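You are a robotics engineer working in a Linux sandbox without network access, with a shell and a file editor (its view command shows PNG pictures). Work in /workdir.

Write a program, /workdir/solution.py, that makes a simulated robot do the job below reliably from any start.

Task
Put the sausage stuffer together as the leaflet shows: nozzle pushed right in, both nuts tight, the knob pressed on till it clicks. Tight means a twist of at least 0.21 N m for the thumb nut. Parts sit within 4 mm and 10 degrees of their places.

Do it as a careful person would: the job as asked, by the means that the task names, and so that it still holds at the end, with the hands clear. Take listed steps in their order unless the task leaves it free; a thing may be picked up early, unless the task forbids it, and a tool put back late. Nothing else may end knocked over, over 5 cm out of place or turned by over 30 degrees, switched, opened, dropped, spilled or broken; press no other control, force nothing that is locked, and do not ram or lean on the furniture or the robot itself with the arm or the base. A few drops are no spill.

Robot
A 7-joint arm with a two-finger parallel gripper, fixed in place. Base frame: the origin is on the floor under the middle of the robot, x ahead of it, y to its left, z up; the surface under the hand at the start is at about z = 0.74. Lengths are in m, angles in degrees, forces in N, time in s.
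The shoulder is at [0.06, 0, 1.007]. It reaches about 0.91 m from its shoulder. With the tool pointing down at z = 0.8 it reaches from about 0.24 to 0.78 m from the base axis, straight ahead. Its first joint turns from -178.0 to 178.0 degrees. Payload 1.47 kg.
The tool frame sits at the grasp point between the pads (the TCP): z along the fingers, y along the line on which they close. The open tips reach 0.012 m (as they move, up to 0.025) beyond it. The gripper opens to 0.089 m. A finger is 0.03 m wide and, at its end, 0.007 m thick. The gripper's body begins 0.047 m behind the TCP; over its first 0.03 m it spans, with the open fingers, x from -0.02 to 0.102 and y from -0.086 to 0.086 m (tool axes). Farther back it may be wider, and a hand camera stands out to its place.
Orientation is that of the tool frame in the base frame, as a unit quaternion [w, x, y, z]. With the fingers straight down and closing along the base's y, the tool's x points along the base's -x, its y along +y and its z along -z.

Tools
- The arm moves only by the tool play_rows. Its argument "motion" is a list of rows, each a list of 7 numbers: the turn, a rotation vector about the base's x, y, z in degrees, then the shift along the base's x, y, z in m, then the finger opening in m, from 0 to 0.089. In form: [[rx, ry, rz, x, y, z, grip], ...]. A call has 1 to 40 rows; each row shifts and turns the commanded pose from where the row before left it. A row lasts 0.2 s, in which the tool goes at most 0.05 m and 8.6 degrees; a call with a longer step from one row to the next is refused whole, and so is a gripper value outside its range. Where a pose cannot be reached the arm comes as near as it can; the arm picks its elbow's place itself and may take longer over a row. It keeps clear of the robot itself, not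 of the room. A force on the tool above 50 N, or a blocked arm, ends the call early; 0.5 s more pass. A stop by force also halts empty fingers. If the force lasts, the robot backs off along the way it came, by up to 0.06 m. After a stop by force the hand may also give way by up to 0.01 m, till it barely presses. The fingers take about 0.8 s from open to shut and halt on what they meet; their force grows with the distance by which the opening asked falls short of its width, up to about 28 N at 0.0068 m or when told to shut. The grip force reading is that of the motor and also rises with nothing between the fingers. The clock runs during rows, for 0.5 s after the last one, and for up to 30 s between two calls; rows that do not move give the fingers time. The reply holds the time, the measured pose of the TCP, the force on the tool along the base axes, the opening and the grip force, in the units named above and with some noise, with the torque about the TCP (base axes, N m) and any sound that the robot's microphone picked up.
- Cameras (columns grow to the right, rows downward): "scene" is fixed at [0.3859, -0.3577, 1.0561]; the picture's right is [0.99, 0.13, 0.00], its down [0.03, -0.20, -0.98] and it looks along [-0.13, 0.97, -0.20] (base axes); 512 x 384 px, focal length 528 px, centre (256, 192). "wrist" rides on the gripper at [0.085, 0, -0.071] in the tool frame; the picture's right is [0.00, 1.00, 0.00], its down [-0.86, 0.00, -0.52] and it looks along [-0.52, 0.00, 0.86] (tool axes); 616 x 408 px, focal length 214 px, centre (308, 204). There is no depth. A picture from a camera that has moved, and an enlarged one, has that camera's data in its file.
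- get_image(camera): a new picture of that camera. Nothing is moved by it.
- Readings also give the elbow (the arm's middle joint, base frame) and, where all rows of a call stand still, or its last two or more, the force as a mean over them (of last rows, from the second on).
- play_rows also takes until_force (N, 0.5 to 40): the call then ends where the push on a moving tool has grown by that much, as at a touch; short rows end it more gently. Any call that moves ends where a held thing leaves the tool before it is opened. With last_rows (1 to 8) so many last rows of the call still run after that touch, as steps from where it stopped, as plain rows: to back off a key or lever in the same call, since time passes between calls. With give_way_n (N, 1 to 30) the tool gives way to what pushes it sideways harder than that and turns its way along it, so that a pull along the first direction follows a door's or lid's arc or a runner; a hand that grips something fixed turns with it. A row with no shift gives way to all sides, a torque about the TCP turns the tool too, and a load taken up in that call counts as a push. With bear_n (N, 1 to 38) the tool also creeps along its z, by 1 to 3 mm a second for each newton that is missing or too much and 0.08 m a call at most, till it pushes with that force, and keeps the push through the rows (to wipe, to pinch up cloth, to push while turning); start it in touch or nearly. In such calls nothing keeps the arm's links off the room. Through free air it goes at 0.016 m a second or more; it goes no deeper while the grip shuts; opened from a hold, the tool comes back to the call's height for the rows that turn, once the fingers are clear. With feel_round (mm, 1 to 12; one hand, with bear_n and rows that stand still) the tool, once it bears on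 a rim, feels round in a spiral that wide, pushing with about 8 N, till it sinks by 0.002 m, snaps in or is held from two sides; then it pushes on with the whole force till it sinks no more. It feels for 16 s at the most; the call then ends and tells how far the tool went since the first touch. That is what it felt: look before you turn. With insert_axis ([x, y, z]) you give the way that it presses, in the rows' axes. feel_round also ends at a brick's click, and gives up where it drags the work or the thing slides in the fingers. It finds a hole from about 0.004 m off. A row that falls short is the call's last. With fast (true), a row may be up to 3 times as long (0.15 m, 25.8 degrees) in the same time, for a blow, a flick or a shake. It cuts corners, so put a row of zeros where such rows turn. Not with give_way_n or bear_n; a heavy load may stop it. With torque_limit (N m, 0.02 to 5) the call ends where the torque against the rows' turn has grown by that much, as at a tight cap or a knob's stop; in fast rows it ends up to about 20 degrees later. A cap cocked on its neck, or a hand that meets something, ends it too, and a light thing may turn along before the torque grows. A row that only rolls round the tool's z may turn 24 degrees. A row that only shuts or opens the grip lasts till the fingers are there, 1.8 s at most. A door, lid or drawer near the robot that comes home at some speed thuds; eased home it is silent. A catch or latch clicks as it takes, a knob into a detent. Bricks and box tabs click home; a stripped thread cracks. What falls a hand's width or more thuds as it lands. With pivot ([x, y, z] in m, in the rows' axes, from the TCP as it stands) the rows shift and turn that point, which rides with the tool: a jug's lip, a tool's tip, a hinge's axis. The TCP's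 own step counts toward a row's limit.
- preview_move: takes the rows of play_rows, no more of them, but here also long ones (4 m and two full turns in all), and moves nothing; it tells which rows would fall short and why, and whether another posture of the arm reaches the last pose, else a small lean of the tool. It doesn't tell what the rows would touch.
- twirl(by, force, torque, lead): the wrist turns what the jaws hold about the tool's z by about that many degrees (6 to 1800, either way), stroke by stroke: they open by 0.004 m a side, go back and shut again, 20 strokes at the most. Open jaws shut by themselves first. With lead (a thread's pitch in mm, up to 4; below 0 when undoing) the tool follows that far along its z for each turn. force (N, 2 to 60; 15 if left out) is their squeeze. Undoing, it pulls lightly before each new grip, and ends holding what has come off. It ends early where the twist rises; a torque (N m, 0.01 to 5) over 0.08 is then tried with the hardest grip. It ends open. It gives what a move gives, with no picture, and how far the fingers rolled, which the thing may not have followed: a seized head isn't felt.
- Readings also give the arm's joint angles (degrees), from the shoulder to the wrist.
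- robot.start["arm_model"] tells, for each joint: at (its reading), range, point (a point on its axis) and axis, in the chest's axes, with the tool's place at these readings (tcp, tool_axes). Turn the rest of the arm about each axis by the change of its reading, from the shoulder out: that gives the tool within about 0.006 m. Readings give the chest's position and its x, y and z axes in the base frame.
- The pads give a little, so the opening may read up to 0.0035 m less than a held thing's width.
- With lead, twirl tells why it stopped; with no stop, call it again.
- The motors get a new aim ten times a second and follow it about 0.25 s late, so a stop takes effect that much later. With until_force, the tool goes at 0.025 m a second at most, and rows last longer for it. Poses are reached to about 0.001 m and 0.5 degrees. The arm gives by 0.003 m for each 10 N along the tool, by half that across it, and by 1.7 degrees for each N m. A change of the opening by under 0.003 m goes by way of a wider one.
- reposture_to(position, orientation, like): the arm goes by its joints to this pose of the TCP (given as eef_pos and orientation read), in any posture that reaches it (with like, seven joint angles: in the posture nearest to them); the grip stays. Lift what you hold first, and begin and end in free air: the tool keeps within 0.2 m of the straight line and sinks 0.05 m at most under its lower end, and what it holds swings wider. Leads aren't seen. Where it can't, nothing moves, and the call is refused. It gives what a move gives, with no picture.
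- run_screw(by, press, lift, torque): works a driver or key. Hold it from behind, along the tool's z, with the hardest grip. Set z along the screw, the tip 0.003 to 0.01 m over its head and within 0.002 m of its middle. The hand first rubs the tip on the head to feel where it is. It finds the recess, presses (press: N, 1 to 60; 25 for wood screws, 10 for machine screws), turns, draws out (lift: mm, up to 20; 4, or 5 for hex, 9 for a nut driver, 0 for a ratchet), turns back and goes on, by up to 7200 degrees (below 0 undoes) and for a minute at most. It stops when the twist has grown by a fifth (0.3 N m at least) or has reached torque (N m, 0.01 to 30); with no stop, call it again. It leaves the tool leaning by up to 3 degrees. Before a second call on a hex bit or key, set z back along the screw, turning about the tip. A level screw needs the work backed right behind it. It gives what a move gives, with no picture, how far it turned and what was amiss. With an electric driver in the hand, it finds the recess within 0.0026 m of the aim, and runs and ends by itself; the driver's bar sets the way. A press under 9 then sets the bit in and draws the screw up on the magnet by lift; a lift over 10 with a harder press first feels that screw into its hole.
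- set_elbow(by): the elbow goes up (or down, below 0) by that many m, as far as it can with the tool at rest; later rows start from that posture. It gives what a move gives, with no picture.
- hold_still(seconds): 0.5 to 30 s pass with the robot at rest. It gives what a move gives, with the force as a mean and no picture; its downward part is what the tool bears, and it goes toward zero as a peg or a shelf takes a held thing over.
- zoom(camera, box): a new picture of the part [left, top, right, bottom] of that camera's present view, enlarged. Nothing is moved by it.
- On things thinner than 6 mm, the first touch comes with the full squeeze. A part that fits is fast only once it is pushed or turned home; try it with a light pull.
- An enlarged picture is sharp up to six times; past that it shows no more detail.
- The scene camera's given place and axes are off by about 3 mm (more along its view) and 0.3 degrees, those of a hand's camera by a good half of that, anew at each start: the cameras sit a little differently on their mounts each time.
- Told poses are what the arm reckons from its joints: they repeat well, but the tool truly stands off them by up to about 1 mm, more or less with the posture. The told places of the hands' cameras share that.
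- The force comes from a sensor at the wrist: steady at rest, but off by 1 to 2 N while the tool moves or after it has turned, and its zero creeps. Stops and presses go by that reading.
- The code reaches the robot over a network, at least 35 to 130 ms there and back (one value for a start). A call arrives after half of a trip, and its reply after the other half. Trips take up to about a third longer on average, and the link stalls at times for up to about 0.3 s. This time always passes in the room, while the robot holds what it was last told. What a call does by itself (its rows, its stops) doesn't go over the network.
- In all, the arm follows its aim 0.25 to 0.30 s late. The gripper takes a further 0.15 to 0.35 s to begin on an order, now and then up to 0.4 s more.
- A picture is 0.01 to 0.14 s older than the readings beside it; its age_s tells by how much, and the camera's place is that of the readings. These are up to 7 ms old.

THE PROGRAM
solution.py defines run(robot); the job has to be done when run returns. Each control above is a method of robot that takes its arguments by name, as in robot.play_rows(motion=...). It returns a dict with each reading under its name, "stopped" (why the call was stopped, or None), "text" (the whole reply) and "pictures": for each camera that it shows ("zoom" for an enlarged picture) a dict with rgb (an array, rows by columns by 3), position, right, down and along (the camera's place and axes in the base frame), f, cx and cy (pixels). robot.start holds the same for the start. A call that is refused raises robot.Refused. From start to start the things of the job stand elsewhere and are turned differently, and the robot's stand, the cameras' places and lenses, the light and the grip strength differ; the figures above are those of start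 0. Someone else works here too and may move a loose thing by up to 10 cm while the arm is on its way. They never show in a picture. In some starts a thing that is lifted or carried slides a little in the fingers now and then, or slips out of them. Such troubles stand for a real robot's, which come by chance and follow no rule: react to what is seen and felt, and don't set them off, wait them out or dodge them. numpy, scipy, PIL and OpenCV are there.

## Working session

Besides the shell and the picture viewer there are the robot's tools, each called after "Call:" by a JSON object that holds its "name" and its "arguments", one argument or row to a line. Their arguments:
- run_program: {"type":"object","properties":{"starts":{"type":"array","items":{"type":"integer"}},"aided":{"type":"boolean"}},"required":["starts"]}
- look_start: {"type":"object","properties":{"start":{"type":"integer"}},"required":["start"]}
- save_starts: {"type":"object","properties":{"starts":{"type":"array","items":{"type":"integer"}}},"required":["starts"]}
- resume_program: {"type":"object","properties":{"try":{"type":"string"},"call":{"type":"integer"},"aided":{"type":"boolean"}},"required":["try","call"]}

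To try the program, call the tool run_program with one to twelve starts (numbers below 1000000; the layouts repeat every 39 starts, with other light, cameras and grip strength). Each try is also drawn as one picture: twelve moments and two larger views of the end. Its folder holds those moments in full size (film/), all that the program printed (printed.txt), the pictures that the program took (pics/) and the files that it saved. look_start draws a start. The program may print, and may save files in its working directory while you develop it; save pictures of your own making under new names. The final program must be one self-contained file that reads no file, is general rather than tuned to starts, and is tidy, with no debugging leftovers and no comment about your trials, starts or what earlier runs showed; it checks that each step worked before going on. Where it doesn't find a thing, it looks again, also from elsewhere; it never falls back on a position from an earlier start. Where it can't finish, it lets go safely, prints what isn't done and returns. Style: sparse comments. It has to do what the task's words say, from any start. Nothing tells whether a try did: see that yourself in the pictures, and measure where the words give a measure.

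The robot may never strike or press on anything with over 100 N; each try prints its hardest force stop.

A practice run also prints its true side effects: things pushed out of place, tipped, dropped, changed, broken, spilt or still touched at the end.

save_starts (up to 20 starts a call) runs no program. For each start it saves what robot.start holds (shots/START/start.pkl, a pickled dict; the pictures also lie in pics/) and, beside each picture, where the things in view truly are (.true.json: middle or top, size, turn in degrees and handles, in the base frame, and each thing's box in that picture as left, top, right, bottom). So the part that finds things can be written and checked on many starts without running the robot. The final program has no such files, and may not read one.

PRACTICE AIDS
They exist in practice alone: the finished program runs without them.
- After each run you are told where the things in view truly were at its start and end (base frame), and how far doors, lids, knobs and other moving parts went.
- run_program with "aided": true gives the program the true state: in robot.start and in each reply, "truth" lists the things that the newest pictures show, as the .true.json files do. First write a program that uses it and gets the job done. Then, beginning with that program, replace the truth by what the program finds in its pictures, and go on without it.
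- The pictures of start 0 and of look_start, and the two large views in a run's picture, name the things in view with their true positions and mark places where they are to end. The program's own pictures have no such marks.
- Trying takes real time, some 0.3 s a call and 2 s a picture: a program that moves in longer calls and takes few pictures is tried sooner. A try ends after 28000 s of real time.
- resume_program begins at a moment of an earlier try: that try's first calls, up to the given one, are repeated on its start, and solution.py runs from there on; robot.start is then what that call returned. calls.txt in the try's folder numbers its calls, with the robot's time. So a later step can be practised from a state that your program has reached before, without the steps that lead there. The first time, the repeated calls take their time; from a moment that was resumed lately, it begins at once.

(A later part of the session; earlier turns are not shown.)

```bash
cd /workdir && ls && wc -l src/*.py && cat build.sh
```

```text
__pycache__
build.sh
dimfit.py
e1.py
e2.py
e2b.py
e3.py
e3h.py
e4.py
e5.py
ed.py
lib0.py
mont.py
pics
pr.sh
rect.py
runs
shots
solution.py
src
start0
t.py
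t_cal.py
t_cam.py
t_dbg.py
t_hold.py
t_imp.py
t_loc.py
t_plan.py
t_rec.py
t_survey.py
tmp
tr.py
vt.py
  281 src/a_geometry.py
  222 src/b_vision.py
  176 src/c_arm.py
  210 src/d_bench.py
  224 src/e_plan.py
  492 src/f_job.py
   47 src/z_dev.py
 1652 total
#!/bin/sh
# sh build.sh [dev] [extra.py]; without dev, the log(...) and report(...) lines are dropped
cd /workdir
if [ "$1" = dev ]; then cat src/[a-y]_*.py > solution.py; [ -n "$2" ] && cat "$2" >> solution.py; cat src/z_dev.py >> solution.py
else cat src/[a-y]_*.py | grep -v '^ *\(log\|report\)(' > solution.py; fi
python3 -m py_compile solution.py && wc -l solution.py
```

```bash
cd /workdir && cat src/a_geometry.py src/c_arm.py
```

```text
"""Assembles the sausage stuffer: barrel, nozzle, piston, crossbar, two nuts, stop ring, knob.

Parts are found by matching their shapes to the cameras' pictures. Poses are 4 x 4 matrices in
the base frame; lengths are in metres, except for the shapes, which are drawn in millimetres.
"""
import re
from contextlib import suppress
from functools import cached_property, lru_cache
from itertools import product
from typing import NamedTuple

import cv2
import numpy as np
from scipy.spatial.transform import Rotation

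MM = 0.001
X, Y, Z = np.eye(3)
TABLE_TOP = 0.74
BOARD_TOP = 0.754
RED, YELLOW, BLACK, WHITE, STEEL, BLUE = range(6)


# ---------------------------------------------------------------- geometry

def unit(v):
    return v / (np.linalg.norm(v, axis=-1, keepdims=True) + 1e-12)


def wrap(angle):
    return (angle + 180) % 360 - 180


def bearing(v):
    return np.degrees(np.arctan2(v[..., 1], v[..., 0]))


def angle_between(a, b):
    return np.degrees(np.arccos(np.clip((unit(a) * unit(b)).sum(-1), -1, 1)))


def shift(v):
    pose = np.eye(4)
    pose[:3, 3] = v
    return pose


def turn(rotvec, about=(0, 0, 0)):
    pose = np.eye(4)
    pose[:3, :3] = Rotation.from_rotvec(rotvec, degrees=True).as_matrix()
    pose[:3, 3] = about - pose[:3, :3] @ about
    return pose


def inverse(pose):
    return np.linalg.inv(pose)


def swing(a, b):
    """The smallest turn that takes direction a to direction b."""
    return turn(unit(np.cross(a, b)) * angle_between(a, b))


def apply(pose, points):
    return points @ pose[:3, :3].T + pose[:3, 3]


def difference(a, b):
    """Rotation vector (degrees) and shift that lead from pose a to pose b."""
    spin = Rotation.from_matrix(b[:3, :3] @ a[:3, :3].T).as_rotvec(degrees=True)
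    return spin, b[:3, 3] - a[:3, 3]


def spread(length, spacing):
    count = max(1, int(np.ceil(length / spacing)))
    return (np.arange(count) + 0.5) / count


def thin(rows, most):
    return rows if len(rows) <= most else rows[np.linspace(0, len(rows) - 1, most).astype(int)]


def crossing(solids, points, ways, margin):
    """Where the lines points + t * ways enter and leave each convex solid, grown by margin."""
    depth = solids[..., :3] @ points.T + solids[..., 3:] - margin
    rate = solids[..., :3] @ np.atleast_2d(ways).T
    rate = np.where(np.abs(rate) < 1e-9, 1e-9, rate)
    t = -depth / rate
    return np.where(rate < 0, t, -np.inf).max(1), np.where(rate > 0, t, np.inf).min(1)


def blocked(solids, points, eye, margin):
    if not len(solids) or not len(points):
        return np.zeros(len(points), bool)
    enter, leave = crossing(solids, points, eye - points, margin)
    return ((np.maximum(enter, 0) < leave) & (leave < 1)).any(0)


class Shape:
    """A rigid body as convex solids, sharp edges and coloured surface points."""
    SIDES = 12

    def __init__(self, spacing=4):
        self.spacing = spacing
        self.solids = np.zeros((0, self.SIDES + 2, 4))
        self.edges = np.zeros((0, 4, 3))     # point, tangent, normals of the two faces
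        self.flanks = np.zeros((0, 9))       # centre, axis, radius, normal (outward, along)
        self.skin = np.zeros((0, 7))         # point, normal, colour

    def _solid(self, planes, at):
        planes = np.array(planes, float) * [1, 1, 1, MM]
        planes = np.resize(planes, (self.SIDES + 2, 4)) @ inverse(at)
        self.solids = np.concatenate([self.solids, planes[None]])

    def _edge(self, points, tangents, first, second, at):
        rows = np.stack(np.broadcast_arrays(points * MM, tangents, first, second), 1) @ at[:3, :3].T
        rows[:, 0] += at[:3, 3]
        self.edges = np.concatenate([self.edges, rows])

    def _patch(self, points, normals, colour, at):
        normals = np.broadcast_to(normals, points.shape) @ at[:3, :3].T
        rows = np.c_[apply(at, points * MM), normals, np.full(len(points), colour)]
        self.skin = np.concatenate([self.skin, rows])

    def _spokes(self, radius, gap=0):
        share = spread(max(2 * np.pi * radius, 14 * self.spacing), self.spacing)
        angle = np.radians(-90 + gap + share * (360 - 2 * gap))
        return np.c_[np.cos(angle), np.sin(angle), 0 * angle]

    def lathe(self, profile, at=np.eye(4), gap=0):
        """A turned body. profile: (radius, height, colour) round its section, anticlockwise."""
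        corners = np.array([corner[:2] for corner in profile], float)
        steps = np.roll(corners, -1, 0) - corners
        normals = unit(steps[:, ::-1] * [1, -1])
        for i, ((r, z), (dr, dz), (nr, nz)) in enumerate(zip(corners, steps, normals)):
            if r > 0:
                out = self._spokes(r, gap)
                before = out * normals[i - 1, 0] + Z * normals[i - 1, 1]
                self._edge(out * r + Z * z, np.cross(Z, out), before, out * nr + Z * nz, at)
            if dz < 0:
                continue
            for share in spread(np.hypot(dr, dz), self.spacing):
                radius, height = r + share * dr, z + share * dz
                out = self._spokes(radius, gap)
                self._patch(out * radius + Z * height, out * nr + Z * nz, profile[i][2], at)
                if dz > 2 and not gap:
                    row = np.r_[apply(at, Z * height * MM), at[:3, 2], radius * MM, nr, nz]
                    self.flanks = np.concatenate([self.flanks, row[None]])
            if dz > 0:
                reach = (nr * r + nz * z) - nr * r * (1 - np.cos(np.pi / self.SIDES))
                sides = [(nr * np.cos(a), nr * np.sin(a), nz, -reach)
                         for a in np.arange(self.SIDES) * 2 * np.pi / self.SIDES]
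                self._solid(sides + [(0, 0, -1, z), (0, 0, 1, -z - dz)], at)
        return self

    def block(self, low, high, colour, at=np.eye(4)):
        low, high = np.minimum(low, high), np.maximum(low, high)
        size, axes = high - low, np.eye(3)
        self._solid([(*-axes[i], low[i]) for i in range(3)] + [(*axes[i], -high[i]) for i in range(3)], at)
        for i, j, k in ((0, 1, 2), (1, 2, 0), (2, 0, 1)):
            line = low + np.outer(spread(size[i], self.spacing), axes[i] * size[i])
            sheet = (line[:, None] + np.outer(spread(size[j], self.spacing), axes[j] * size[j])).reshape(-1, 3)
            for a in (0, 1):
                self._patch(sheet + a * axes[k] * size[k], axes[k] * (2 * a - 1), colour, at)
                for b in (0, 1):
                    points = line + a * axes[k] * size[k] + b * axes[j] * size[j]
                    self._edge(points, axes[i], axes[k] * (2 * a - 1), axes[j] * (2 * b - 1), at)
        return self

    def sampled(self, spacing):
        self.spacing = spacing
        return self

    def hole(self, x, radius, heights):
        out = self._spokes(radius)
        for height, facing in zip(heights, (-Z, Z)):
            self._edge(out * radius + X * x + Z * height, np.cross(Z, out), facing, -out, np.eye(4))
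        self.skin = self.skin[np.hypot(self.skin[:, 0] / MM - x, self.skin[:, 1] / MM) > radius + 1]
        return self

    @cached_property
    def points(self):
        return np.concatenate([self.edges[:, 0], self.skin[:, :3]])

    @cached_property
    def bounds(self):
        middle = (self.points.min(0) + self.points.max(0)) / 2
        return middle, np.linalg.norm(self.points - middle, axis=1).max()

    def outline(self, eye):
        """Edge points facing the eye, as rows: point, tangent, whether it lies on a contour."""
        facing = np.einsum('nij,nj->ni', self.edges[:, 2:], eye - self.edges[:, 0]) > 0
        rows = [np.c_[self.edges[:, 0], self.edges[:, 1], ~facing.all(1)][facing.any(1)]]
        centre, axis = self.flanks[:, :3], self.flanks[:, 3:6]
        radius, nr, nz = self.flanks[:, 6:].T[:, :, None]
        height = ((eye - centre) * axis).sum(1, keepdims=True)
        across = eye - centre - height * axis
        cosine = (nr * radius - nz * height) / (nr * np.linalg.norm(across, axis=1, keepdims=True) + 1e-9)
        for side in (-1, 1):
            out = cosine * unit(across) + side * np.sqrt(np.maximum(1 - cosine ** 2, 0)) * np.cross(axis, unit(across))
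            found = np.c_[centre + radius * out, nr * axis - nz * out, np.ones(len(out))]
            rows.append(found[np.abs(cosine[:, 0]) < 1])
        rows = np.concatenate(rows)
        return rows[~blocked(self.solids, rows[:, :3], eye, -0.15 * MM)]

    def face(self, eye, most):
        """Some surface points that the eye sees, as rows: point, colour."""
        toward = (self.skin[:, 3:6] * unit(eye - self.skin[:, :3])).sum(1)
        rows = thin(self.skin[toward > 0.3], most)
        return rows[~blocked(self.solids, rows[:, :3], eye, -0.15 * MM)][:, [0, 1, 2, 6]]


# ---------------------------------------------------------------- the things

POST_X = 64 * MM
OUTLET = shift(Z * 20 * MM) @ turn(X * 90)

BOARD = Shape(25).block((-440, -150, -14), (440, 150, 0), BLUE)
CRADLE = Shape().block((-18, -17, 4), (18, 1, 15), BLUE).block((-18, -17, 71), (18, 1, 82), BLUE)
FRAME = Shape(11).block((-89.7, -49.8, 0), (89.7, 49.8, 11.5), RED).sampled(5)
FRAME.lathe([(31, 14, RED), (36, 14, RED), (36, 27.5, RED), (31, 27.5, RED)], gap=29)
for post_x in (-POST_X, POST_X):
    FRAME.lathe([(0, 14, STEEL), (7, 14, STEEL), (7, 125, STEEL), (4, 125, STEEL), (4, 151, STEEL),
                 (3, 153, STEEL), (0, 153, STEEL)], shift(X * post_x))
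TUBE, BARREL = (Shape(6).lathe([(0, 0, STEEL), (28.8, 0, STEEL), (28.8, 110, STEEL), (25.4, 110, STEEL),
                                (25.4, 4, STEEL), (0, 4, STEEL)]).sampled(3) for _ in range(2))
BARREL.lathe([(9.2, 28, STEEL), (12, 28, STEEL), (12, 51.5, STEEL), (9.2, 51.5, STEEL)], OUTLET)
NOZZLE = Shape().lathe([(4.5, 0, WHITE), (7.7, 0, WHITE), (7.7, 18, WHITE), (13, 18, WHITE), (13, 24.2, WHITE),
                        (10.2, 24.2, WHITE), (7.5, 87.7, WHITE), (4.5, 87.7, WHITE)])
PISTON = Shape(5).lathe([(0, 0, WHITE), (25.4, 0, STEEL), (25.4, 18, WHITE), (6, 18, STEEL), (6, 154.2, STEEL),
                         (4, 154.2, STEEL), (4, 165.8, STEEL), (3, 167, STEEL), (0, 167, STEEL)])
CROSSBAR = Shape(5).block((-80, -15, 0), (80, 15, 13), RED)
CROSSBAR.hole(-64, 4.7, (0, 13)).hole(0, 7, (0, 13)).hole(64, 4.7, (0, 13))
NUT = Shape(3).lathe([(4.2, 0, YELLOW), (8, 0, YELLOW), (8, 7.5, BLACK), (15, 7.5, BLACK), (15, 18, BLACK),
                      (4.2, 18, BLACK)])
RING = Shape(3).lathe([(6.5, 0, YELLOW), (12, 0, YELLOW), (12, 17.8, YELLOW), (6.5, 17.8, YELLOW)])
KNOB = Shape().lathe([(4.5, 0, WHITE), (10, 0, WHITE), (10, 18, WHITE), (21, 18, WHITE), (21, 28.2, WHITE),
                      (15, 34, WHITE), (0, 34, WHITE)])


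def finger_reach(opening):
    """How far the finger tips stand beyond the TCP."""
    return np.sqrt(0.055 ** 2 - (opening / 2 - 0.009) ** 2) - 0.030


@lru_cache(maxsize=None)
def hand_shape(opening_mm):
    half, tip = opening_mm / 2, finger_reach(opening_mm * MM) / MM
    hand = Shape(9)
    for side in (-1, 1):
        hand.block((-15, side * half, tip - 40), (15, side * (half + 8), tip), BLACK)
        hand.block((-16, side * half, tip - 56), (16, side * (half + 20), tip - 34), BLACK)
        hand.block((-16, side * 10, -95), (16, side * max(half + 42, 60), tip - 50), BLACK)
    hand.sampled(20)
    hand.block((-38, -52, -150), (38, 52, -47), WHITE)
    hand.block((30, -22, -100), (102, 22, -47), BLACK)
    hand.block((-50, -50, -290), (50, 50, -150), WHITE)
    return hand


class Thing:
    """A shape with its present pose; pose is None while it is lost."""

    def __init__(self, name, shape, pose=None):
        self.name, self.shape, self.pose = name, shape, pose
        self.middle, self.radius = shape.bounds

    @property
    def centre(self):
        return apply(self.pose, self.middle)

    @property
    def solids(self):
        return self.shape.solids @ inverse(self.pose)

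    @property
    def points(self):
        return apply(self.pose, self.shape.points)


def hand_at(pose, opening):
    return Thing('hand', hand_shape(round(opening / MM)), pose)


# ---------------------------------------------------------------- the arm

SHOULDER = np.array([0.06, 0, 1.007])
UPPER_ARM, FOREARM, WRIST_OFFSET, HAND_LENGTH = 0.2977, 0.3512, 0.076, 0.247
WIDE_OPEN = 0.088
TOUCH = 6


class Failure(Exception):
    """The job cannot be finished."""


class Upset(Exception):
    """A step went wrong in a way that a new look and a new try may mend."""


class Slip(Upset):
    """The part is not in the fingers."""


def tool_pose(position, azimuth, lean=0):
    """Fingers down, camera side toward azimuth, finger tips swung toward that side by lean."""
    azimuth, lean = np.broadcast_arrays(azimuth, lean)
    angles = np.stack([azimuth, -lean, np.full(lean.shape, 180)], -1)
    pose = np.tile(np.eye(4), lean.shape + (1, 1))
    rotations = Rotation.from_euler('ZYX', angles.reshape(-1, 3), degrees=True)
    pose[..., :3, :3] = rotations.as_matrix().reshape(lean.shape + (3, 3))
    pose[..., :3, 3] = position
    return pose


def heading(azimuth):
    return np.stack([np.cos(np.radians(azimuth)), np.sin(np.radians(azimuth)), 0 * azimuth], -1)


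def station(pose):
    """A tool pose as seen from the shoulder: radius, bearing, height, camera side, lean."""
    arm = pose[..., :3, 3] - SHOULDER
    azimuth = bearing(pose[..., :3, 1]) + 90
    lean = np.degrees(np.arctan2((pose[..., :3, 2] * heading(azimuth)).sum(-1), -pose[..., 2, 2]))
    return np.stack([np.hypot(arm[..., 0], arm[..., 1]), bearing(arm), pose[..., 2, 3],
                     wrap(azimuth - bearing(arm)), lean], -1)


def at_station(stations):
    radius, direction, height, side, lean = np.moveaxis(stations, -1, 0)
    position = SHOULDER * [1, 1, 0] + heading(direction) * radius[..., None] + Z * height[..., None]
    return tool_pose(position, direction + side, lean)


def posture(pose):
    """Joint angles with the elbow straight up, and a strain that passes 1 where that posture fails."""
    def about(axis, a, b):
        return np.degrees(np.arctan2((np.cross(a, b) * axis).sum(-1), (a * b).sum(-1)))

    fingers = pose[..., :3, 2]
    flange = pose[..., :3, 3] - HAND_LENGTH * fingers - SHOULDER
    offset = unit(flange * [1, 1, 0])
    for _ in range(6):
        wrist = flange - WRIST_OFFSET * offset
        span, flat = np.linalg.norm(wrist, axis=-1), np.hypot(wrist[..., 0], wrist[..., 1])
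        rise = np.degrees(np.arctan2(wrist[..., 2], flat))
        at_wrist, at_shoulder = (np.degrees(np.arccos(np.clip((a * a + span ** 2 - b * b) / (2 * a * span), -1, 1)))
                                 for a, b in ((FOREARM, UPPER_ARM), (UPPER_ARM, FOREARM)))
        pitch = np.radians(rise - at_wrist - 12.75)[..., None]
        forearm = heading(bearing(wrist)) * np.cos(pitch) + Z * np.sin(pitch)
        hinge = unit(np.cross(forearm, fingers))
        offset = np.cross(fingers, hinge)
    q2 = 90 - rise - at_shoulder - 10.15
    q5 = about(forearm, heading(bearing(wrist) + 90), hinge)
    q6 = angle_between(forearm, fingers)
    q7 = about(fingers, offset, pose[..., :3, 0])
    joints = np.stack([bearing(wrist), q2, 0 * q2, at_wrist + at_shoulder + 22.9, q5, q6, q7], -1)
    camera = pose[..., :3, 3] + pose[..., :3, :3] @ np.array([0.1, 0, -0.07]) - SHOULDER
    limits = [(span - 0.60) / 0.043, (0.19 - span) / 0.05, (0.16 - flat) / 0.05, (24 - q6) / 12, (abs(q5) - 60) / 35,
              (abs(q7) - 150) / 28, (0.16 - np.hypot(camera[..., 0], camera[..., 1])) / 0.06]
    return joints, np.maximum(np.max(limits, 0), 0)


class Arm:
    """Moves the robot and takes its pictures."""

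    def __init__(self, robot):
        self.robot, self.reading = robot, robot.start
        self.aim, self.opening = self.pose, WIDE_OPEN
        self.clicked = False
        self.wrist_view, self.scene_view = (
            View(picture, inverse(self.pose) @ camera_pose(picture), self.hand)
            for picture in (robot.start['pictures']['wrist'], robot.start['pictures']['scene']))

    @property
    def pose(self):
        pose = shift(self.reading['eef_pos'])
        pose[:3, :3] = Rotation.from_quat(np.roll(self.reading['orientation'], -1)).as_matrix()
        return pose

    @property
    def width(self):
        return self.reading['grip_width']

    @property
    def hand(self):
        return hand_at(self.pose, self.width)

    def look(self, points=None, margin=0):
        """A new picture from the hand, enlarged round the points if any are given."""
        whole = self.wrist_view
        if points is None:
            return View(self.robot.get_image(camera='wrist')['pictures']['wrist'], whole.mount, self.hand)
        points = np.reshape(points, (-1, 1, 3)) + margin * np.r_[np.eye(3), -np.eye(3)]
        pixels = whole.project(apply(whole.hand.pose @ inverse(self.pose), points))[0].clip(0, whole.size)
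        low, high = pixels.min((0, 1)) - 8, pixels.max((0, 1)) + 8
        half = whole.size / 2 * np.clip(((high - low) / whole.size).max(), 1 / 6, 1)
        middle = ((low + high) / 2).clip(half, whole.size - half)
        box = np.r_[middle - half, middle + half].clip(0, np.tile(whole.size, 2))
        return View(self.robot.zoom(camera='wrist', box=box.tolist())['pictures']['zoom'], whole.mount, self.hand)

    def call(self, control, **arguments):
        """Runs one of the robot's controls; True if it was cut short."""
        self.reading = getattr(self.robot, control)(**arguments)
        stopped, text = self.reading['stopped'] or '', self.reading['text']
        cut_short = bool(stopped) or 'out of reach' in text
        self.clicked |= bool(re.search('heard:.*(snap|click)', text))
        if cut_short or control != 'play_rows' or 'bear_n' in arguments:
            self.aim = self.pose
        if 'left the tool' in stopped:
            raise Slip('the part slipped out of the fingers')
        if 'passed its limit' in stopped or 'blocked' in stopped:
            raise Upset(stopped)
        return cut_short

    def play(self, steps, **options):
        """Plays steps (turn and shift); True if they were cut short."""
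        rows = [[*map(float, step), float(self.opening)] for step in steps]
        return any(self.call('play_rows', motion=rows[i:i + 40], **options) for i in range(0, len(rows), 40))

    def follow(self, poses, stride=0.035, rest=0, **options):
        steps = []
        for pose in poses:
            spin, slide = difference(self.aim, pose)
            count = int(max(np.linalg.norm(slide) / stride, np.linalg.norm(spin) / 8.3)) + 1
            steps += [np.r_[spin, slide] / count] * count
            self.aim = pose
        return self.play(steps + [np.zeros(6)] * rest, **options)

    def nudge(self, by, stride=0.012):
        self.follow([shift(by) @ self.aim], stride, rest=1)

    def place_exactly(self, pose):
        self.follow([pose], 0.015, rest=1)
        slide = difference(self.pose, pose)[1]
        if 0.8 * MM < np.linalg.norm(slide) < 5 * MM:
            self.play([np.r_[0, 0, 0, 0.7 * slide], np.zeros(6)])

    def feel(self, by, force=TOUCH, stride=0.004):
        """Shifts the tool until it meets something; True if it did."""
        return self.follow([shift(by) @ self.aim], stride, until_force=force)

    def grip(self, opening):
        self.opening = min(opening, WIDE_OPEN)
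        self.play([np.zeros(6)])

    def unwind(self, position, side):
        """Rolls the upright tool round to that camera side, the way that the last joint allows."""
        azimuth = bearing(self.aim[:3, 1]) + 90
        by_joint = self.reading['joint angles'][6] + side
        roll = by_joint + wrap(bearing(position - SHOULDER) + side - azimuth - by_joint)
        self.follow(tool_pose(position, azimuth + roll * np.linspace(0, 1, int(abs(roll) / 8) + 2)), rest=1)

    def repose(self, pose):
        """Goes to pose by the joints, ending with the elbow up."""
        quaternion = np.roll(Rotation.from_matrix(pose[:3, :3]).as_quat(), 1)
        self.call('reposture_to', position=pose[:3, 3].tolist(), orientation=quaternion.tolist(),
                  like=posture(pose)[0].tolist())
```

```bash
cd /workdir && cat src/b_vision.py src/d_bench.py
```

```text
# ---------------------------------------------------------------- pictures

FINE = (3 * MM, 1.5 * MM, 0.8 * MM)
COARSE = (7 * MM, *FINE)


def ramp(value, zero, one):
    return np.clip((value - zero) / (one - zero), 0, 1)


def camera_pose(picture):
    pose = shift(picture['position'])
    pose[:3, :3] = Rotation.from_matrix(np.c_[picture['right'], picture['down'], picture['along']]).as_matrix()
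    return pose


class View:
    """One picture with its camera. mount is the camera's pose in the tool frame."""
    BINS = 8

    def __init__(self, picture, mount, hand):
        self.rgb = picture['rgb'].astype(np.float32)
        self.mount, self.hand = mount, hand
        self.f, self.middle = picture['f'], np.array([picture['cx'], picture['cy']])
        self.size = np.array(self.rgb.shape[1::-1])
        red, green, blue = cv2.blur(self.rgb, (5, 5)).transpose(2, 0, 1)
        board = (blue > 1.6 * red + 5) & (blue > 1.15 * green)
        self.rgb /= np.percentile(blue[board], 60) if board.mean() > 0.02 else 140
        self._levels, self._maps = {}, {}

    @property
    def pose(self):
        return self.hand.pose @ self.mount

    @property
    def eye(self):
        return self.pose[:3, 3]

    def project(self, points):
        local = apply(inverse(self.pose), points)
        depth = np.maximum(local[..., 2], 1e-3)
        return self.middle + self.f * local[..., :2] / depth[..., None], depth

    def shows(self, points, others):
        """Which points lie in the picture, clear of the hand and the other things."""
        pixels, _ = self.project(points)
        seen = ((pixels > 3) & (pixels < self.size - 3)).all(1)
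        if seen.any():
            middle = points[seen].mean(0)
            extent = np.linalg.norm(points[seen] - middle, axis=1).max()
            way = self.eye - middle
            for other in [self.hand, *others]:
                share = np.clip((other.centre - middle) @ way / (way @ way), 0, 1)
                if np.linalg.norm(middle + share * way - other.centre) < other.radius + extent:
                    margin = 0.7 * MM if other is self.hand else -0.1 * MM
                    seen[seen] = ~blocked(other.solids, points[seen], self.eye, margin)
        return seen

    def level(self, grain, depth):
        """The number of halvings after which a pixel is about grain wide at this depth."""
        return int(np.clip(np.round(np.log2(grain * self.f / depth)), 0, 4))

    def image(self, level):
        if level not in self._levels:
            small = cv2.resize(self.rgb, None, fx=0.5 ** level, fy=0.5 ** level, interpolation=cv2.INTER_AREA)
            self._levels[level] = cv2.GaussianBlur(small, (0, 0), 0.7)
        return self._levels[level]

    def maps(self, level):
        """Per pixel, from 0 to 1: an edge in each of BINS directions, then each colour."""
        if level not in self._maps:
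            image = self.image(level)
            gx, gy = (cv2.Sobel(np.sqrt(image + 0.02), cv2.CV_32F, *order) / 8 for order in ((1, 0), (0, 1)))
            slopes = [np.linalg.norm(gx * np.cos(a) + gy * np.sin(a), axis=2)
                      for a in np.arange(self.BINS, dtype=np.float32) * np.pi / self.BINS]
            steepest = cv2.dilate(np.max(slopes, 0), np.ones((5, 5)))
            edges = [ramp(slopes[i] - slopes[i - self.BINS // 2], 0.004, 0.022) * ramp(slopes[i] / (steepest + 1e-6), 0.15, 0.6)
                     for i in range(self.BINS)]
            r, g, b = image.transpose(2, 0, 1)
            top, low = image.max(2), image.min(2)
            red = ramp((r - np.maximum(g, b)) / (top + 0.1), 0.1, 0.28)
            yellow = ramp((np.minimum(r, g) - b) / (top + 0.1), 0.14, 0.3) * ramp(g / (r + 0.01), 0.45, 0.6)
            blue = ramp((b - r) / (top + 0.1), 0.25, 0.42)
            plain = (1 - red) * (1 - yellow) * (1 - blue)
            colours = [red * (1 - yellow), yellow, plain * ramp(top, 0.95, 0.72), plain * ramp(low, 0.45, 0.75),
                       0.6 + 0.4 * plain, blue]
            self._maps[level] = np.array(edges + colours, np.float32)
        return self._maps[level]

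    def read(self, level, layers, points):
        maps = self.maps(level)
        pixels = (self.project(points)[0] * 0.5 ** level).astype(int)
        return maps[layers, pixels[..., 1].clip(0, maps.shape[1] - 1), pixels[..., 0].clip(0, maps.shape[2] - 1)]

    def edge_points(self, shape, pose, others, contours=False, most=900):
        """The shape's visible edge points, their normals in the picture, and the share in view."""
        rows = shape.outline(apply(inverse(pose), self.eye))
        rows = thin(rows[rows[:, 6] > 0] if contours else rows, most)
        points, tangents = apply(pose, rows[:, :3]), rows[:, 3:6] @ pose[:3, :3].T
        seen = self.shows(points, others)
        points, tangents = points[seen], tangents[seen]
        along = unit(self.project(points + tangents * 1e-4)[0] - self.project(points)[0])
        return points, along[:, ::-1] * [1, -1], seen.sum() / max(len(seen), 1)

    def edge_offsets(self, points, normals, reach):
        """How far along its normal the picture's edge lies from each point, and how clear it is."""
        pixels, depth = self.project(points)
        level = self.level(reach / 5, np.median(depth))
        step = np.maximum(reach / 5 * self.f / depth * 0.5 ** level, 0.45)
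        steps = np.arange(-8, 9)
        line = pixels[:, None] * 0.5 ** level - 0.5 + (normals * step[:, None])[:, None] * steps[:, None]
        aside = (normals[:, ::-1] * [1, -1] * step[:, None])[:, None]
        profile = sum(cv2.remap(self.image(level), (line + k * aside).astype(np.float32), None, cv2.INTER_LINEAR,
                                borderMode=cv2.BORDER_REPLICATE) for k in (-1.5, 0, 1.5)) / 3
        profile = np.sqrt(profile + 0.02)
        slope = np.linalg.norm(profile[:, 2:] - profile[:, :-2], axis=2) / (2 * step[:, None])
        left, here, right = slope[:, :-2], slope[:, 1:-1], slope[:, 2:]
        merit = np.sqrt(here) * np.exp(-(steps[2:-2] / 6) ** 2) * ((here >= left) & (here > right))
        best = np.arange(len(points)), merit.argmax(1)
        fine = 0.5 * (left[best] - right[best]) / np.minimum(left[best] - 2 * here[best] + right[best], -1e-9)
        offset = (steps[2:-2][best[1]] + fine.clip(-1, 1)) * step * 2 ** level * depth / self.f
        return offset, ramp(here[best], 0.004, 0.025) * (merit[best] > 0)


def likeness(shape, pose, views, others, grain, shifts=np.zeros((1, 3)), most=90):
    """How well the pictures show the shape at each shift from pose (0 to 1), and how much is in view."""
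    total, weight, best_share = np.zeros(len(shifts)), 0, 0
    for view in views:
        points, normals, share = view.edge_points(shape, pose, others, True, most)
        face = shape.face(apply(inverse(pose), view.eye), 50)
        spots = apply(pose, face[:, :3])
        seen = view.shows(spots, others)
        if len(points) < 6 or seen.sum() < 2:
            continue
        depth = np.median(view.project(points)[1])
        level = view.level(max(grain, 0.006 * depth), depth)
        bins = np.round(bearing(normals) / 180 * View.BINS).astype(int) % View.BINS
        edges = view.read(level, bins, points + shifts[:, None]).mean(1)
        colours = view.read(level, View.BINS + face[seen, 3].astype(int), spots[seen] + shifts[:, None]).mean(1)
        total += share * edges * colours
        weight += share
        best_share = max(best_share, share)
    return total / max(weight, 1e-9), best_share


def fit(thing, views, others, slack, reaches=FINE, axes=np.eye(3), riders=(), calibrate=False):
    """Moves the thing, and the riders with it, onto its edges in the pictures.

    slack: how far it may be off, as turns (degrees) about and shifts along the three axes.
    With calibrate, the mount of the pictures' camera is fitted too.
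    """
    slack = np.r_[np.radians(slack[:3]), slack[3:], np.array([0.005] * 3 + [0.003] * 3) * calibrate]
    group, moved = [thing, *riders], np.zeros(12)
    for reach in np.repeat(reaches, 2):
        rows, offsets, weights = [], [], []
        for view, member in product(views, group):
            hiders = [other for other in {*others, *group} if other is not member]
            points, normals, _ = view.edge_points(member.shape, member.pose, hiders)
            if len(points) < 6:
                continue
            offset, clear = view.edge_offsets(points, normals, reach)
            local = apply(inverse(view.pose), points)
            push = np.c_[normals, -(normals * local[:, :2]).sum(1) / local[:, 2]]
            world = push @ view.pose[:3, :3].T
            rows.append(np.c_[np.cross(points - thing.centre, world) @ axes, world @ axes, -np.cross(local, push), -push])
            offsets.append(offset)
            weights.append(clear / (0.6 * MM + local[:, 2] / view.f) ** 2)
        if not rows:
            return
        rows, offsets, weights = np.concatenate(rows) * slack, np.concatenate(offsets), np.concatenate(weights)
        step = np.zeros(12)
        for _ in range(5):
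            weighted = rows.T * weights / (1 + ((offsets - rows @ step) / (reach / 3)) ** 2)
            step = np.linalg.solve(weighted @ rows + np.eye(12), weighted @ offsets - moved)
        moved += step
        spin, slide, camera_spin, camera_slide = (step * slack).reshape(4, 3)
        motion = shift(axes @ slide) @ turn(np.degrees(axes @ spin), thing.centre)
        for member in group:
            member.pose = motion @ member.pose
        if calibrate:
            views[0].mount[:] = views[0].mount @ shift(camera_slide) @ turn(np.degrees(camera_spin))


class Imprint:
    """The edges of a held part just where a picture showed them, by which to follow it if it slides."""

    def __init__(self, part, view):
        points, normals, _ = view.edge_points(part.shape, part.pose, [])
        across = normals @ view.pose[:3, :2].T
        for reach in FINE[1:]:
            offsets, clear = view.edge_offsets(points, normals, reach)
            points = points + across * offsets[:, None]
        tangents = np.cross(across, view.pose[:3, 2]) @ part.pose[:3, :3]
        self.rows = np.c_[apply(inverse(part.pose), points), tangents, clear][clear > 0.6]
        self.bounds, self.solids = part.shape.bounds, part.shape.solids

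    def outline(self, _eye):
        return self.rows

    def support(self, pose, view):
        """The share of the edges that the picture shows at this pose."""
        points, normals, _ = view.edge_points(self, pose, [])
        if len(points) < 6:
            return 0
        offsets, clear = view.edge_offsets(points, normals, FINE[-1])
        near = abs(offsets) < 0.2 * MM + 0.0012 * view.project(points)[1]
        return np.average(near & (clear > 0.2), weights=normals[:, 1] ** 2 + 0.05)

    def track(self, pose, view):
        """The part's pose, changed only if the picture clearly shows it elsewhere."""
        best = self.support(pose, view), pose
        if best[0] < 0.6:
            needed, tool = best[0] + 0.2, view.hand.pose
            for drop, spin in product((0, 3, -3, 6, 10, 15), (0, 8, -8)):
                guess = Thing('held', self, shift(-Z * drop * MM) @ turn(tool[:3, 1] * spin, tool[:3, 3]) @ pose)
                fit(guess, [view], [], (1, 6, 1, 3 * MM, 0.4 * MM, 4 * MM), axes=tool[:3, :3])
                support = self.support(guess.pose, view)
                if support > max(needed, best[0] + 0.02):
                    best = support, guess.pose
        return best[1]


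# ---------------------------------------------------------------- what is on the bench

HINT, FOUND, CERTAIN = 0.25, 0.42, 0.68
TILE = 0.08
ON_BENCH = (0, 0, 6, 6 * MM, 6 * MM, 0)
ANY_WAY = (8, 8, 8, 6 * MM, 6 * MM, 6 * MM)


class Part(Thing):
    """A piece of the stuffer.

    width and held: its size across, and the stretches of its z axis, where the fingers may hold it (mm).
    tilts: the slopes of its z axis on which it can rest, the usual one first.
    spins: the turns about its z axis that look different; bulk: what stays the same through them.
    """

    def __init__(self, name, shape, colour, width=0, held=(), tilts=(0,), spins=(0,), bulk=None, oblong=False):
        super().__init__(name, shape)
        self.bulk = bulk or shape
        self.colour, self.width, self.held = colour, width * MM, np.array(held) * MM
        self.tilts, self.spins, self.oblong = tilts, spins, oblong
        self.grain = np.clip(self.radius / 14, 2.5 * MM, 6 * MM)
        self.seat = None
        self.views = []

    @property
    def tilt(self):
        return angle_between(self.pose[:3, 2], Z)

    @property
    def resting_tilt(self):
        return min(self.tilts, key=lambda tilt: abs(tilt - self.tilt))

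    @property
    def level(self):
        return abs(self.pose[2, 2]) > 0.999

    def rotations(self, tilt):
        if tilt % 180 == 0:
            azimuths = np.arange(0, 180, 7.5) if self.oblong else [0]
        else:
            azimuths = np.arange(0, 360, 10 if self.radius > 0.03 else 20)
        return [turn(Z * azimuth) @ turn(X * tilt) for azimuth in azimuths]


class Bench:
    """The board and the parts, as last seen."""

    def __init__(self):
        self.board, self.cradle = Thing('board', BOARD), Thing('cradle', CRADLE)
        self.frame = Part('frame', FRAME, RED, spins=(0, 180), oblong=True)
        self.barrel = Part('barrel', BARREL, STEEL, 57.6, [(70, 110), (45, 85)], (0, 90), range(0, 360, 6), TUBE)
        self.nozzle = Part('nozzle', NOZZLE, WHITE, 19, [(34, 64)], (90, 94))
        self.piston = Part('piston', PISTON, WHITE, 12, [(112, 152), (50, 90)], (0, 97))
        self.crossbar = Part('crossbar', CROSSBAR, RED, 30, [(0, 13)], oblong=True)
        self.nuts = [Part(name, NUT, BLACK, 30, [(7.5, 18)], (0, 90, 47, 180)) for name in ('first nut', 'second nut')]
        self.ring = Part('stop ring', RING, YELLOW, 24, [(0, 18)], (0, 90))
        self.knob = Part('knob', KNOB, WHITE, 42, [(18, 28)], (0, 57, 180, 90))
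        self.parts = [self.frame, self.crossbar, self.barrel, self.piston, self.nozzle, self.knob, self.ring, *self.nuts]

    def others(self, *skipped):
        return [part for part in (*self.parts, self.cradle) if part.pose is not None and part not in skipped]

    def loose(self, *skipped):
        return [part for part in self.parts[1:] if part.pose is not None and not part.seat and part not in skipped]

    def built(self):
        return [part for part in self.parts if part.seat]

    def support(self, points, margin=0, base=True):
        """The height of the table, the board or the frame's base under each point."""
        height = np.full(points.shape[:-1], TABLE_TOP)
        for slab, size in ((self.board, (0.44, 0.15)), (self.frame, (0.09, 0.05)))[:1 + base]:
            if slab.pose is not None:
                height += 14 * MM * (abs(apply(inverse(slab.pose), points)[..., :2]) < np.add(size, margin)).all(-1)
        return height

    def ground(self, points, margin=0):
        """Like support, but with the leaflet that leans behind the board."""
        x, y, _ = np.moveaxis(apply(inverse(self.board.pose), points), -1, 0)
        leaflet = np.minimum(TABLE_TOP + 1.4 * (y + margin - 0.165), 1.01) * (abs(x) < 0.3 + margin)
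        return np.maximum(self.support(points, margin), leaflet)

    def rise(self, bodies, obstacles, aside, under):
        """How far the bodies must go up to stand clear above the ground and the obstacles."""
        points = np.concatenate([body.points for body in bodies])
        need = (self.ground(points, min(aside, under)) + under - points[:, 2]).max()
        cloud = np.concatenate([points[:0]] + [thing.points for thing in obstacles])
        cloud = cloud[((cloud > points.min(0) - aside - 0.03) & (cloud < points.max(0) + [aside, aside, 1])).all(1)]
        solids = np.concatenate([body.solids for body in bodies])
        margins = aside * np.hypot(solids[..., :1], solids[..., 1:2]) + under * abs(solids[..., 2:3])
        enter, leave = crossing(solids, cloud, Z, margins)
        return np.max(-enter[enter < leave], initial=need)

    def find_board(self, views):
        """Finds the board as the rectangle of its size that takes in the most blue."""
        cell, count = 0.01, 240
        x, y = (np.indices((count, count))[::-1] - count // 2) * cell
        spots = np.c_[x.ravel(), y.ravel(), np.full(x.size, BOARD_TOP)]
        blue, seen = np.zeros((2, len(spots)), bool)
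        for view in views:
            shown = view.shows(spots, [])
            blue |= shown & (view.read(1, View.BINS + BLUE, spots) > 0.8)
            seen |= shown
        evidence = (1.3 * blue - 0.3 * seen).reshape(x.shape)
        best = 0.08 / cell ** 2, None
        for angle in range(0, 180, 2):
            rotation = cv2.getRotationMatrix2D((count // 2, count // 2), angle, 1)
            merit = cv2.boxFilter(cv2.warpAffine(evidence, rotation, x.shape), -1, (89, 31), normalize=False)
            _, top, _, corner = cv2.minMaxLoc(merit)
            if top > best[0]:
                best = top, turn(Z * angle) @ shift([*(np.array(corner) - count // 2) * cell, BOARD_TOP])
        if best[1] is None:
            return False
        self.board.pose = best[1] @ turn(Z * 180 * (best[1][:3, 1] @ best[1][:3, 3] < 0))
        fit(self.board, views, self.others(), (0, 0, 3, 0.03, 0.03, 0), (30 * MM, 15 * MM, 6 * MM, 3 * MM))
        return True

    def tiles(self, part, views):
        """The middles of the squares of the bench that show the part's colour, the likeliest first."""
        count = round(TILE / (4 * MM))
        x, y = np.meshgrid((np.arange(13 * count) + 0.5) / count - 6.5, (np.arange(5 * count) + 0.5) / count - 2.5)
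        height = 0.07 if part.colour == STEEL else 0.014
        spots = apply(self.board.pose, np.c_[x.ravel() * TILE, y.ravel() * TILE, np.full(x.size, height)])
        total, seen_by = np.zeros(len(spots)), np.full(len(spots), 0.2)
        others = [other for other in self.others(part) if other is not self.cradle and other.colour == part.colour]
        for view in views:
            seen = np.concatenate([view.shows(row, others) for row in np.array_split(spots, len(x))])
            level = view.level(4 * MM, np.linalg.norm(view.eye - self.board.centre))
            colour = view.read(level, View.BINS + part.colour, spots)
            total += seen * (ramp(colour, 0.6, 1) if part.colour == STEEL else colour)
            seen_by += seen
        share = cv2.blur((total / seen_by).reshape(x.shape), (3, 3))
        size = int(np.sort(np.ptp(part.shape.points, axis=0))[1] / (4 * MM)) + 4
        merit = share - 0.7 * cv2.morphologyEx(share, cv2.MORPH_OPEN, np.ones((size, size)))
        merit = merit.reshape(5, count, 13, count).max((1, 3)).ravel()
        middles = spots.reshape(5, count, 13, count, 3).mean((1, 3)).reshape(-1, 3)
        return [middles[i] for i in np.argsort(-merit) if merit[i] > 0.1]

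    def score(self, part, views, pose=None, grain=1.5 * MM):
        scores, share = likeness(part.shape, part.pose if pose is None else pose, views, self.others(part), grain)
        return scores[0], share

    def sharpen(self, part, views, level):
        """Fits a roughly placed part to the pictures; level keeps it standing on what is under it."""
        others = self.others(part)
        slack = ON_BENCH if level else ANY_WAY
        bulk = Thing(part.name, part.bulk, part.pose)
        fit(bulk, views, others, slack, (2 * part.grain, part.grain, 1.5 * MM))
        poses = [bulk.pose @ turn(Z * spin) for spin in part.spins]
        part.pose = max(poses, key=lambda pose: len(poses) > 1 and
                        likeness(part.shape, pose, views, others, 1.5 * MM, most=600)[0][0])
        fit(part, views, others, slack)

    def overlaps(self, part):
        points = thin(part.points, 200)
        for other in self.others(part):
            if np.linalg.norm(other.centre - part.centre) < other.radius + part.radius:
                depth = (other.solids[..., :3] @ points.T + other.solids[..., 3:]).max(1).min(0)
                if (depth < 1 * MM).mean() > 0.35:
                    return True
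        return False

    def on_board(self, part):
        return np.allclose(self.support(part.points, base=part is not self.frame), BOARD_TOP)

    def plausible(self, part):
        """Whether the part, as placed, rests on something and clear of the others."""
        x, y, _ = apply(inverse(self.board.pose), part.centre)
        sunk = (self.support(part.points, -4 * MM, part is not self.frame) - part.points[:, 2]).max()
        return abs(x) < 0.5 and -0.175 < y < 0.19 and abs(sunk) < 8 * MM and not self.overlaps(part)

    def match(self, part, views, spot, span, tilts):
        """The best score and pose for the part in a square round the spot, resting at one of the tilts."""
        steps = np.linspace(-span / 2, span / 2, int(span / part.grain) + 2)
        spots = spot + np.array([(x, y, 0) for x in steps for y in steps]) @ self.board.pose[:3, :3].T
        spots[:, 2] = self.support(spots, base=part is not self.frame)
        spot = spots.mean(0)
        views = [view for view in views if view.shows(thin(spots, 20), []).any()]
        others, guesses, found = self.others(part), [], [(0, None)]
        for tilt in tilts:
            for rotation in part.rotations(tilt):
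                pose = rotation @ shift(-part.bulk.bounds[0])
                pose = shift(spot - Z * apply(pose, part.bulk.edges[:, 0])[:, 2].min()) @ pose
                scores, _ = likeness(part.bulk, pose, views, others, part.grain, spots - spot, 50)
                peaks = scores == cv2.dilate(scores.reshape(len(steps), -1), np.ones((3, 3))).ravel()
                guesses += [(scores[i], tilt, shift(spots[i] - spot) @ pose) for i in np.nonzero(peaks & (scores > HINT))[0]]
        guesses.sort(key=lambda guess: -guess[0])
        for rough, tilt, pose in [guess for tilt in tilts for guess in [g for g in guesses if g[1] == tilt][:3]]:
            if rough > 0.7 * guesses[0][0]:
                part.pose = pose
                self.sharpen(part, views, tilt % 180 == 0)
                if self.plausible(part):
                    score, share = self.score(part, views)
                    odd = int(tilt != part.tilts[0]) + int(not self.on_board(part))
                    found.append((score * ramp(share, 0.15, 0.6) - 0.05 * odd, part.pose))
        part.pose = None
        return max(found, key=lambda entry: entry[0])

    def search(self, part, views):
        """Scores and poses at which the pictures may show the part, the best first."""
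        part.pose = None
        spots, found = self.tiles(part, views), [(0, None)]
        for tilt, enough in zip(part.tilts, (CERTAIN, FOUND, FOUND, FOUND)):
            for spot in spots:
                if max(score for score, _ in found) < enough:
                    found.append(self.match(part, views, spot, TILE, (tilt,)))
        return sorted((entry for entry in found if entry[0] > HINT), key=lambda entry: -entry[0])
```

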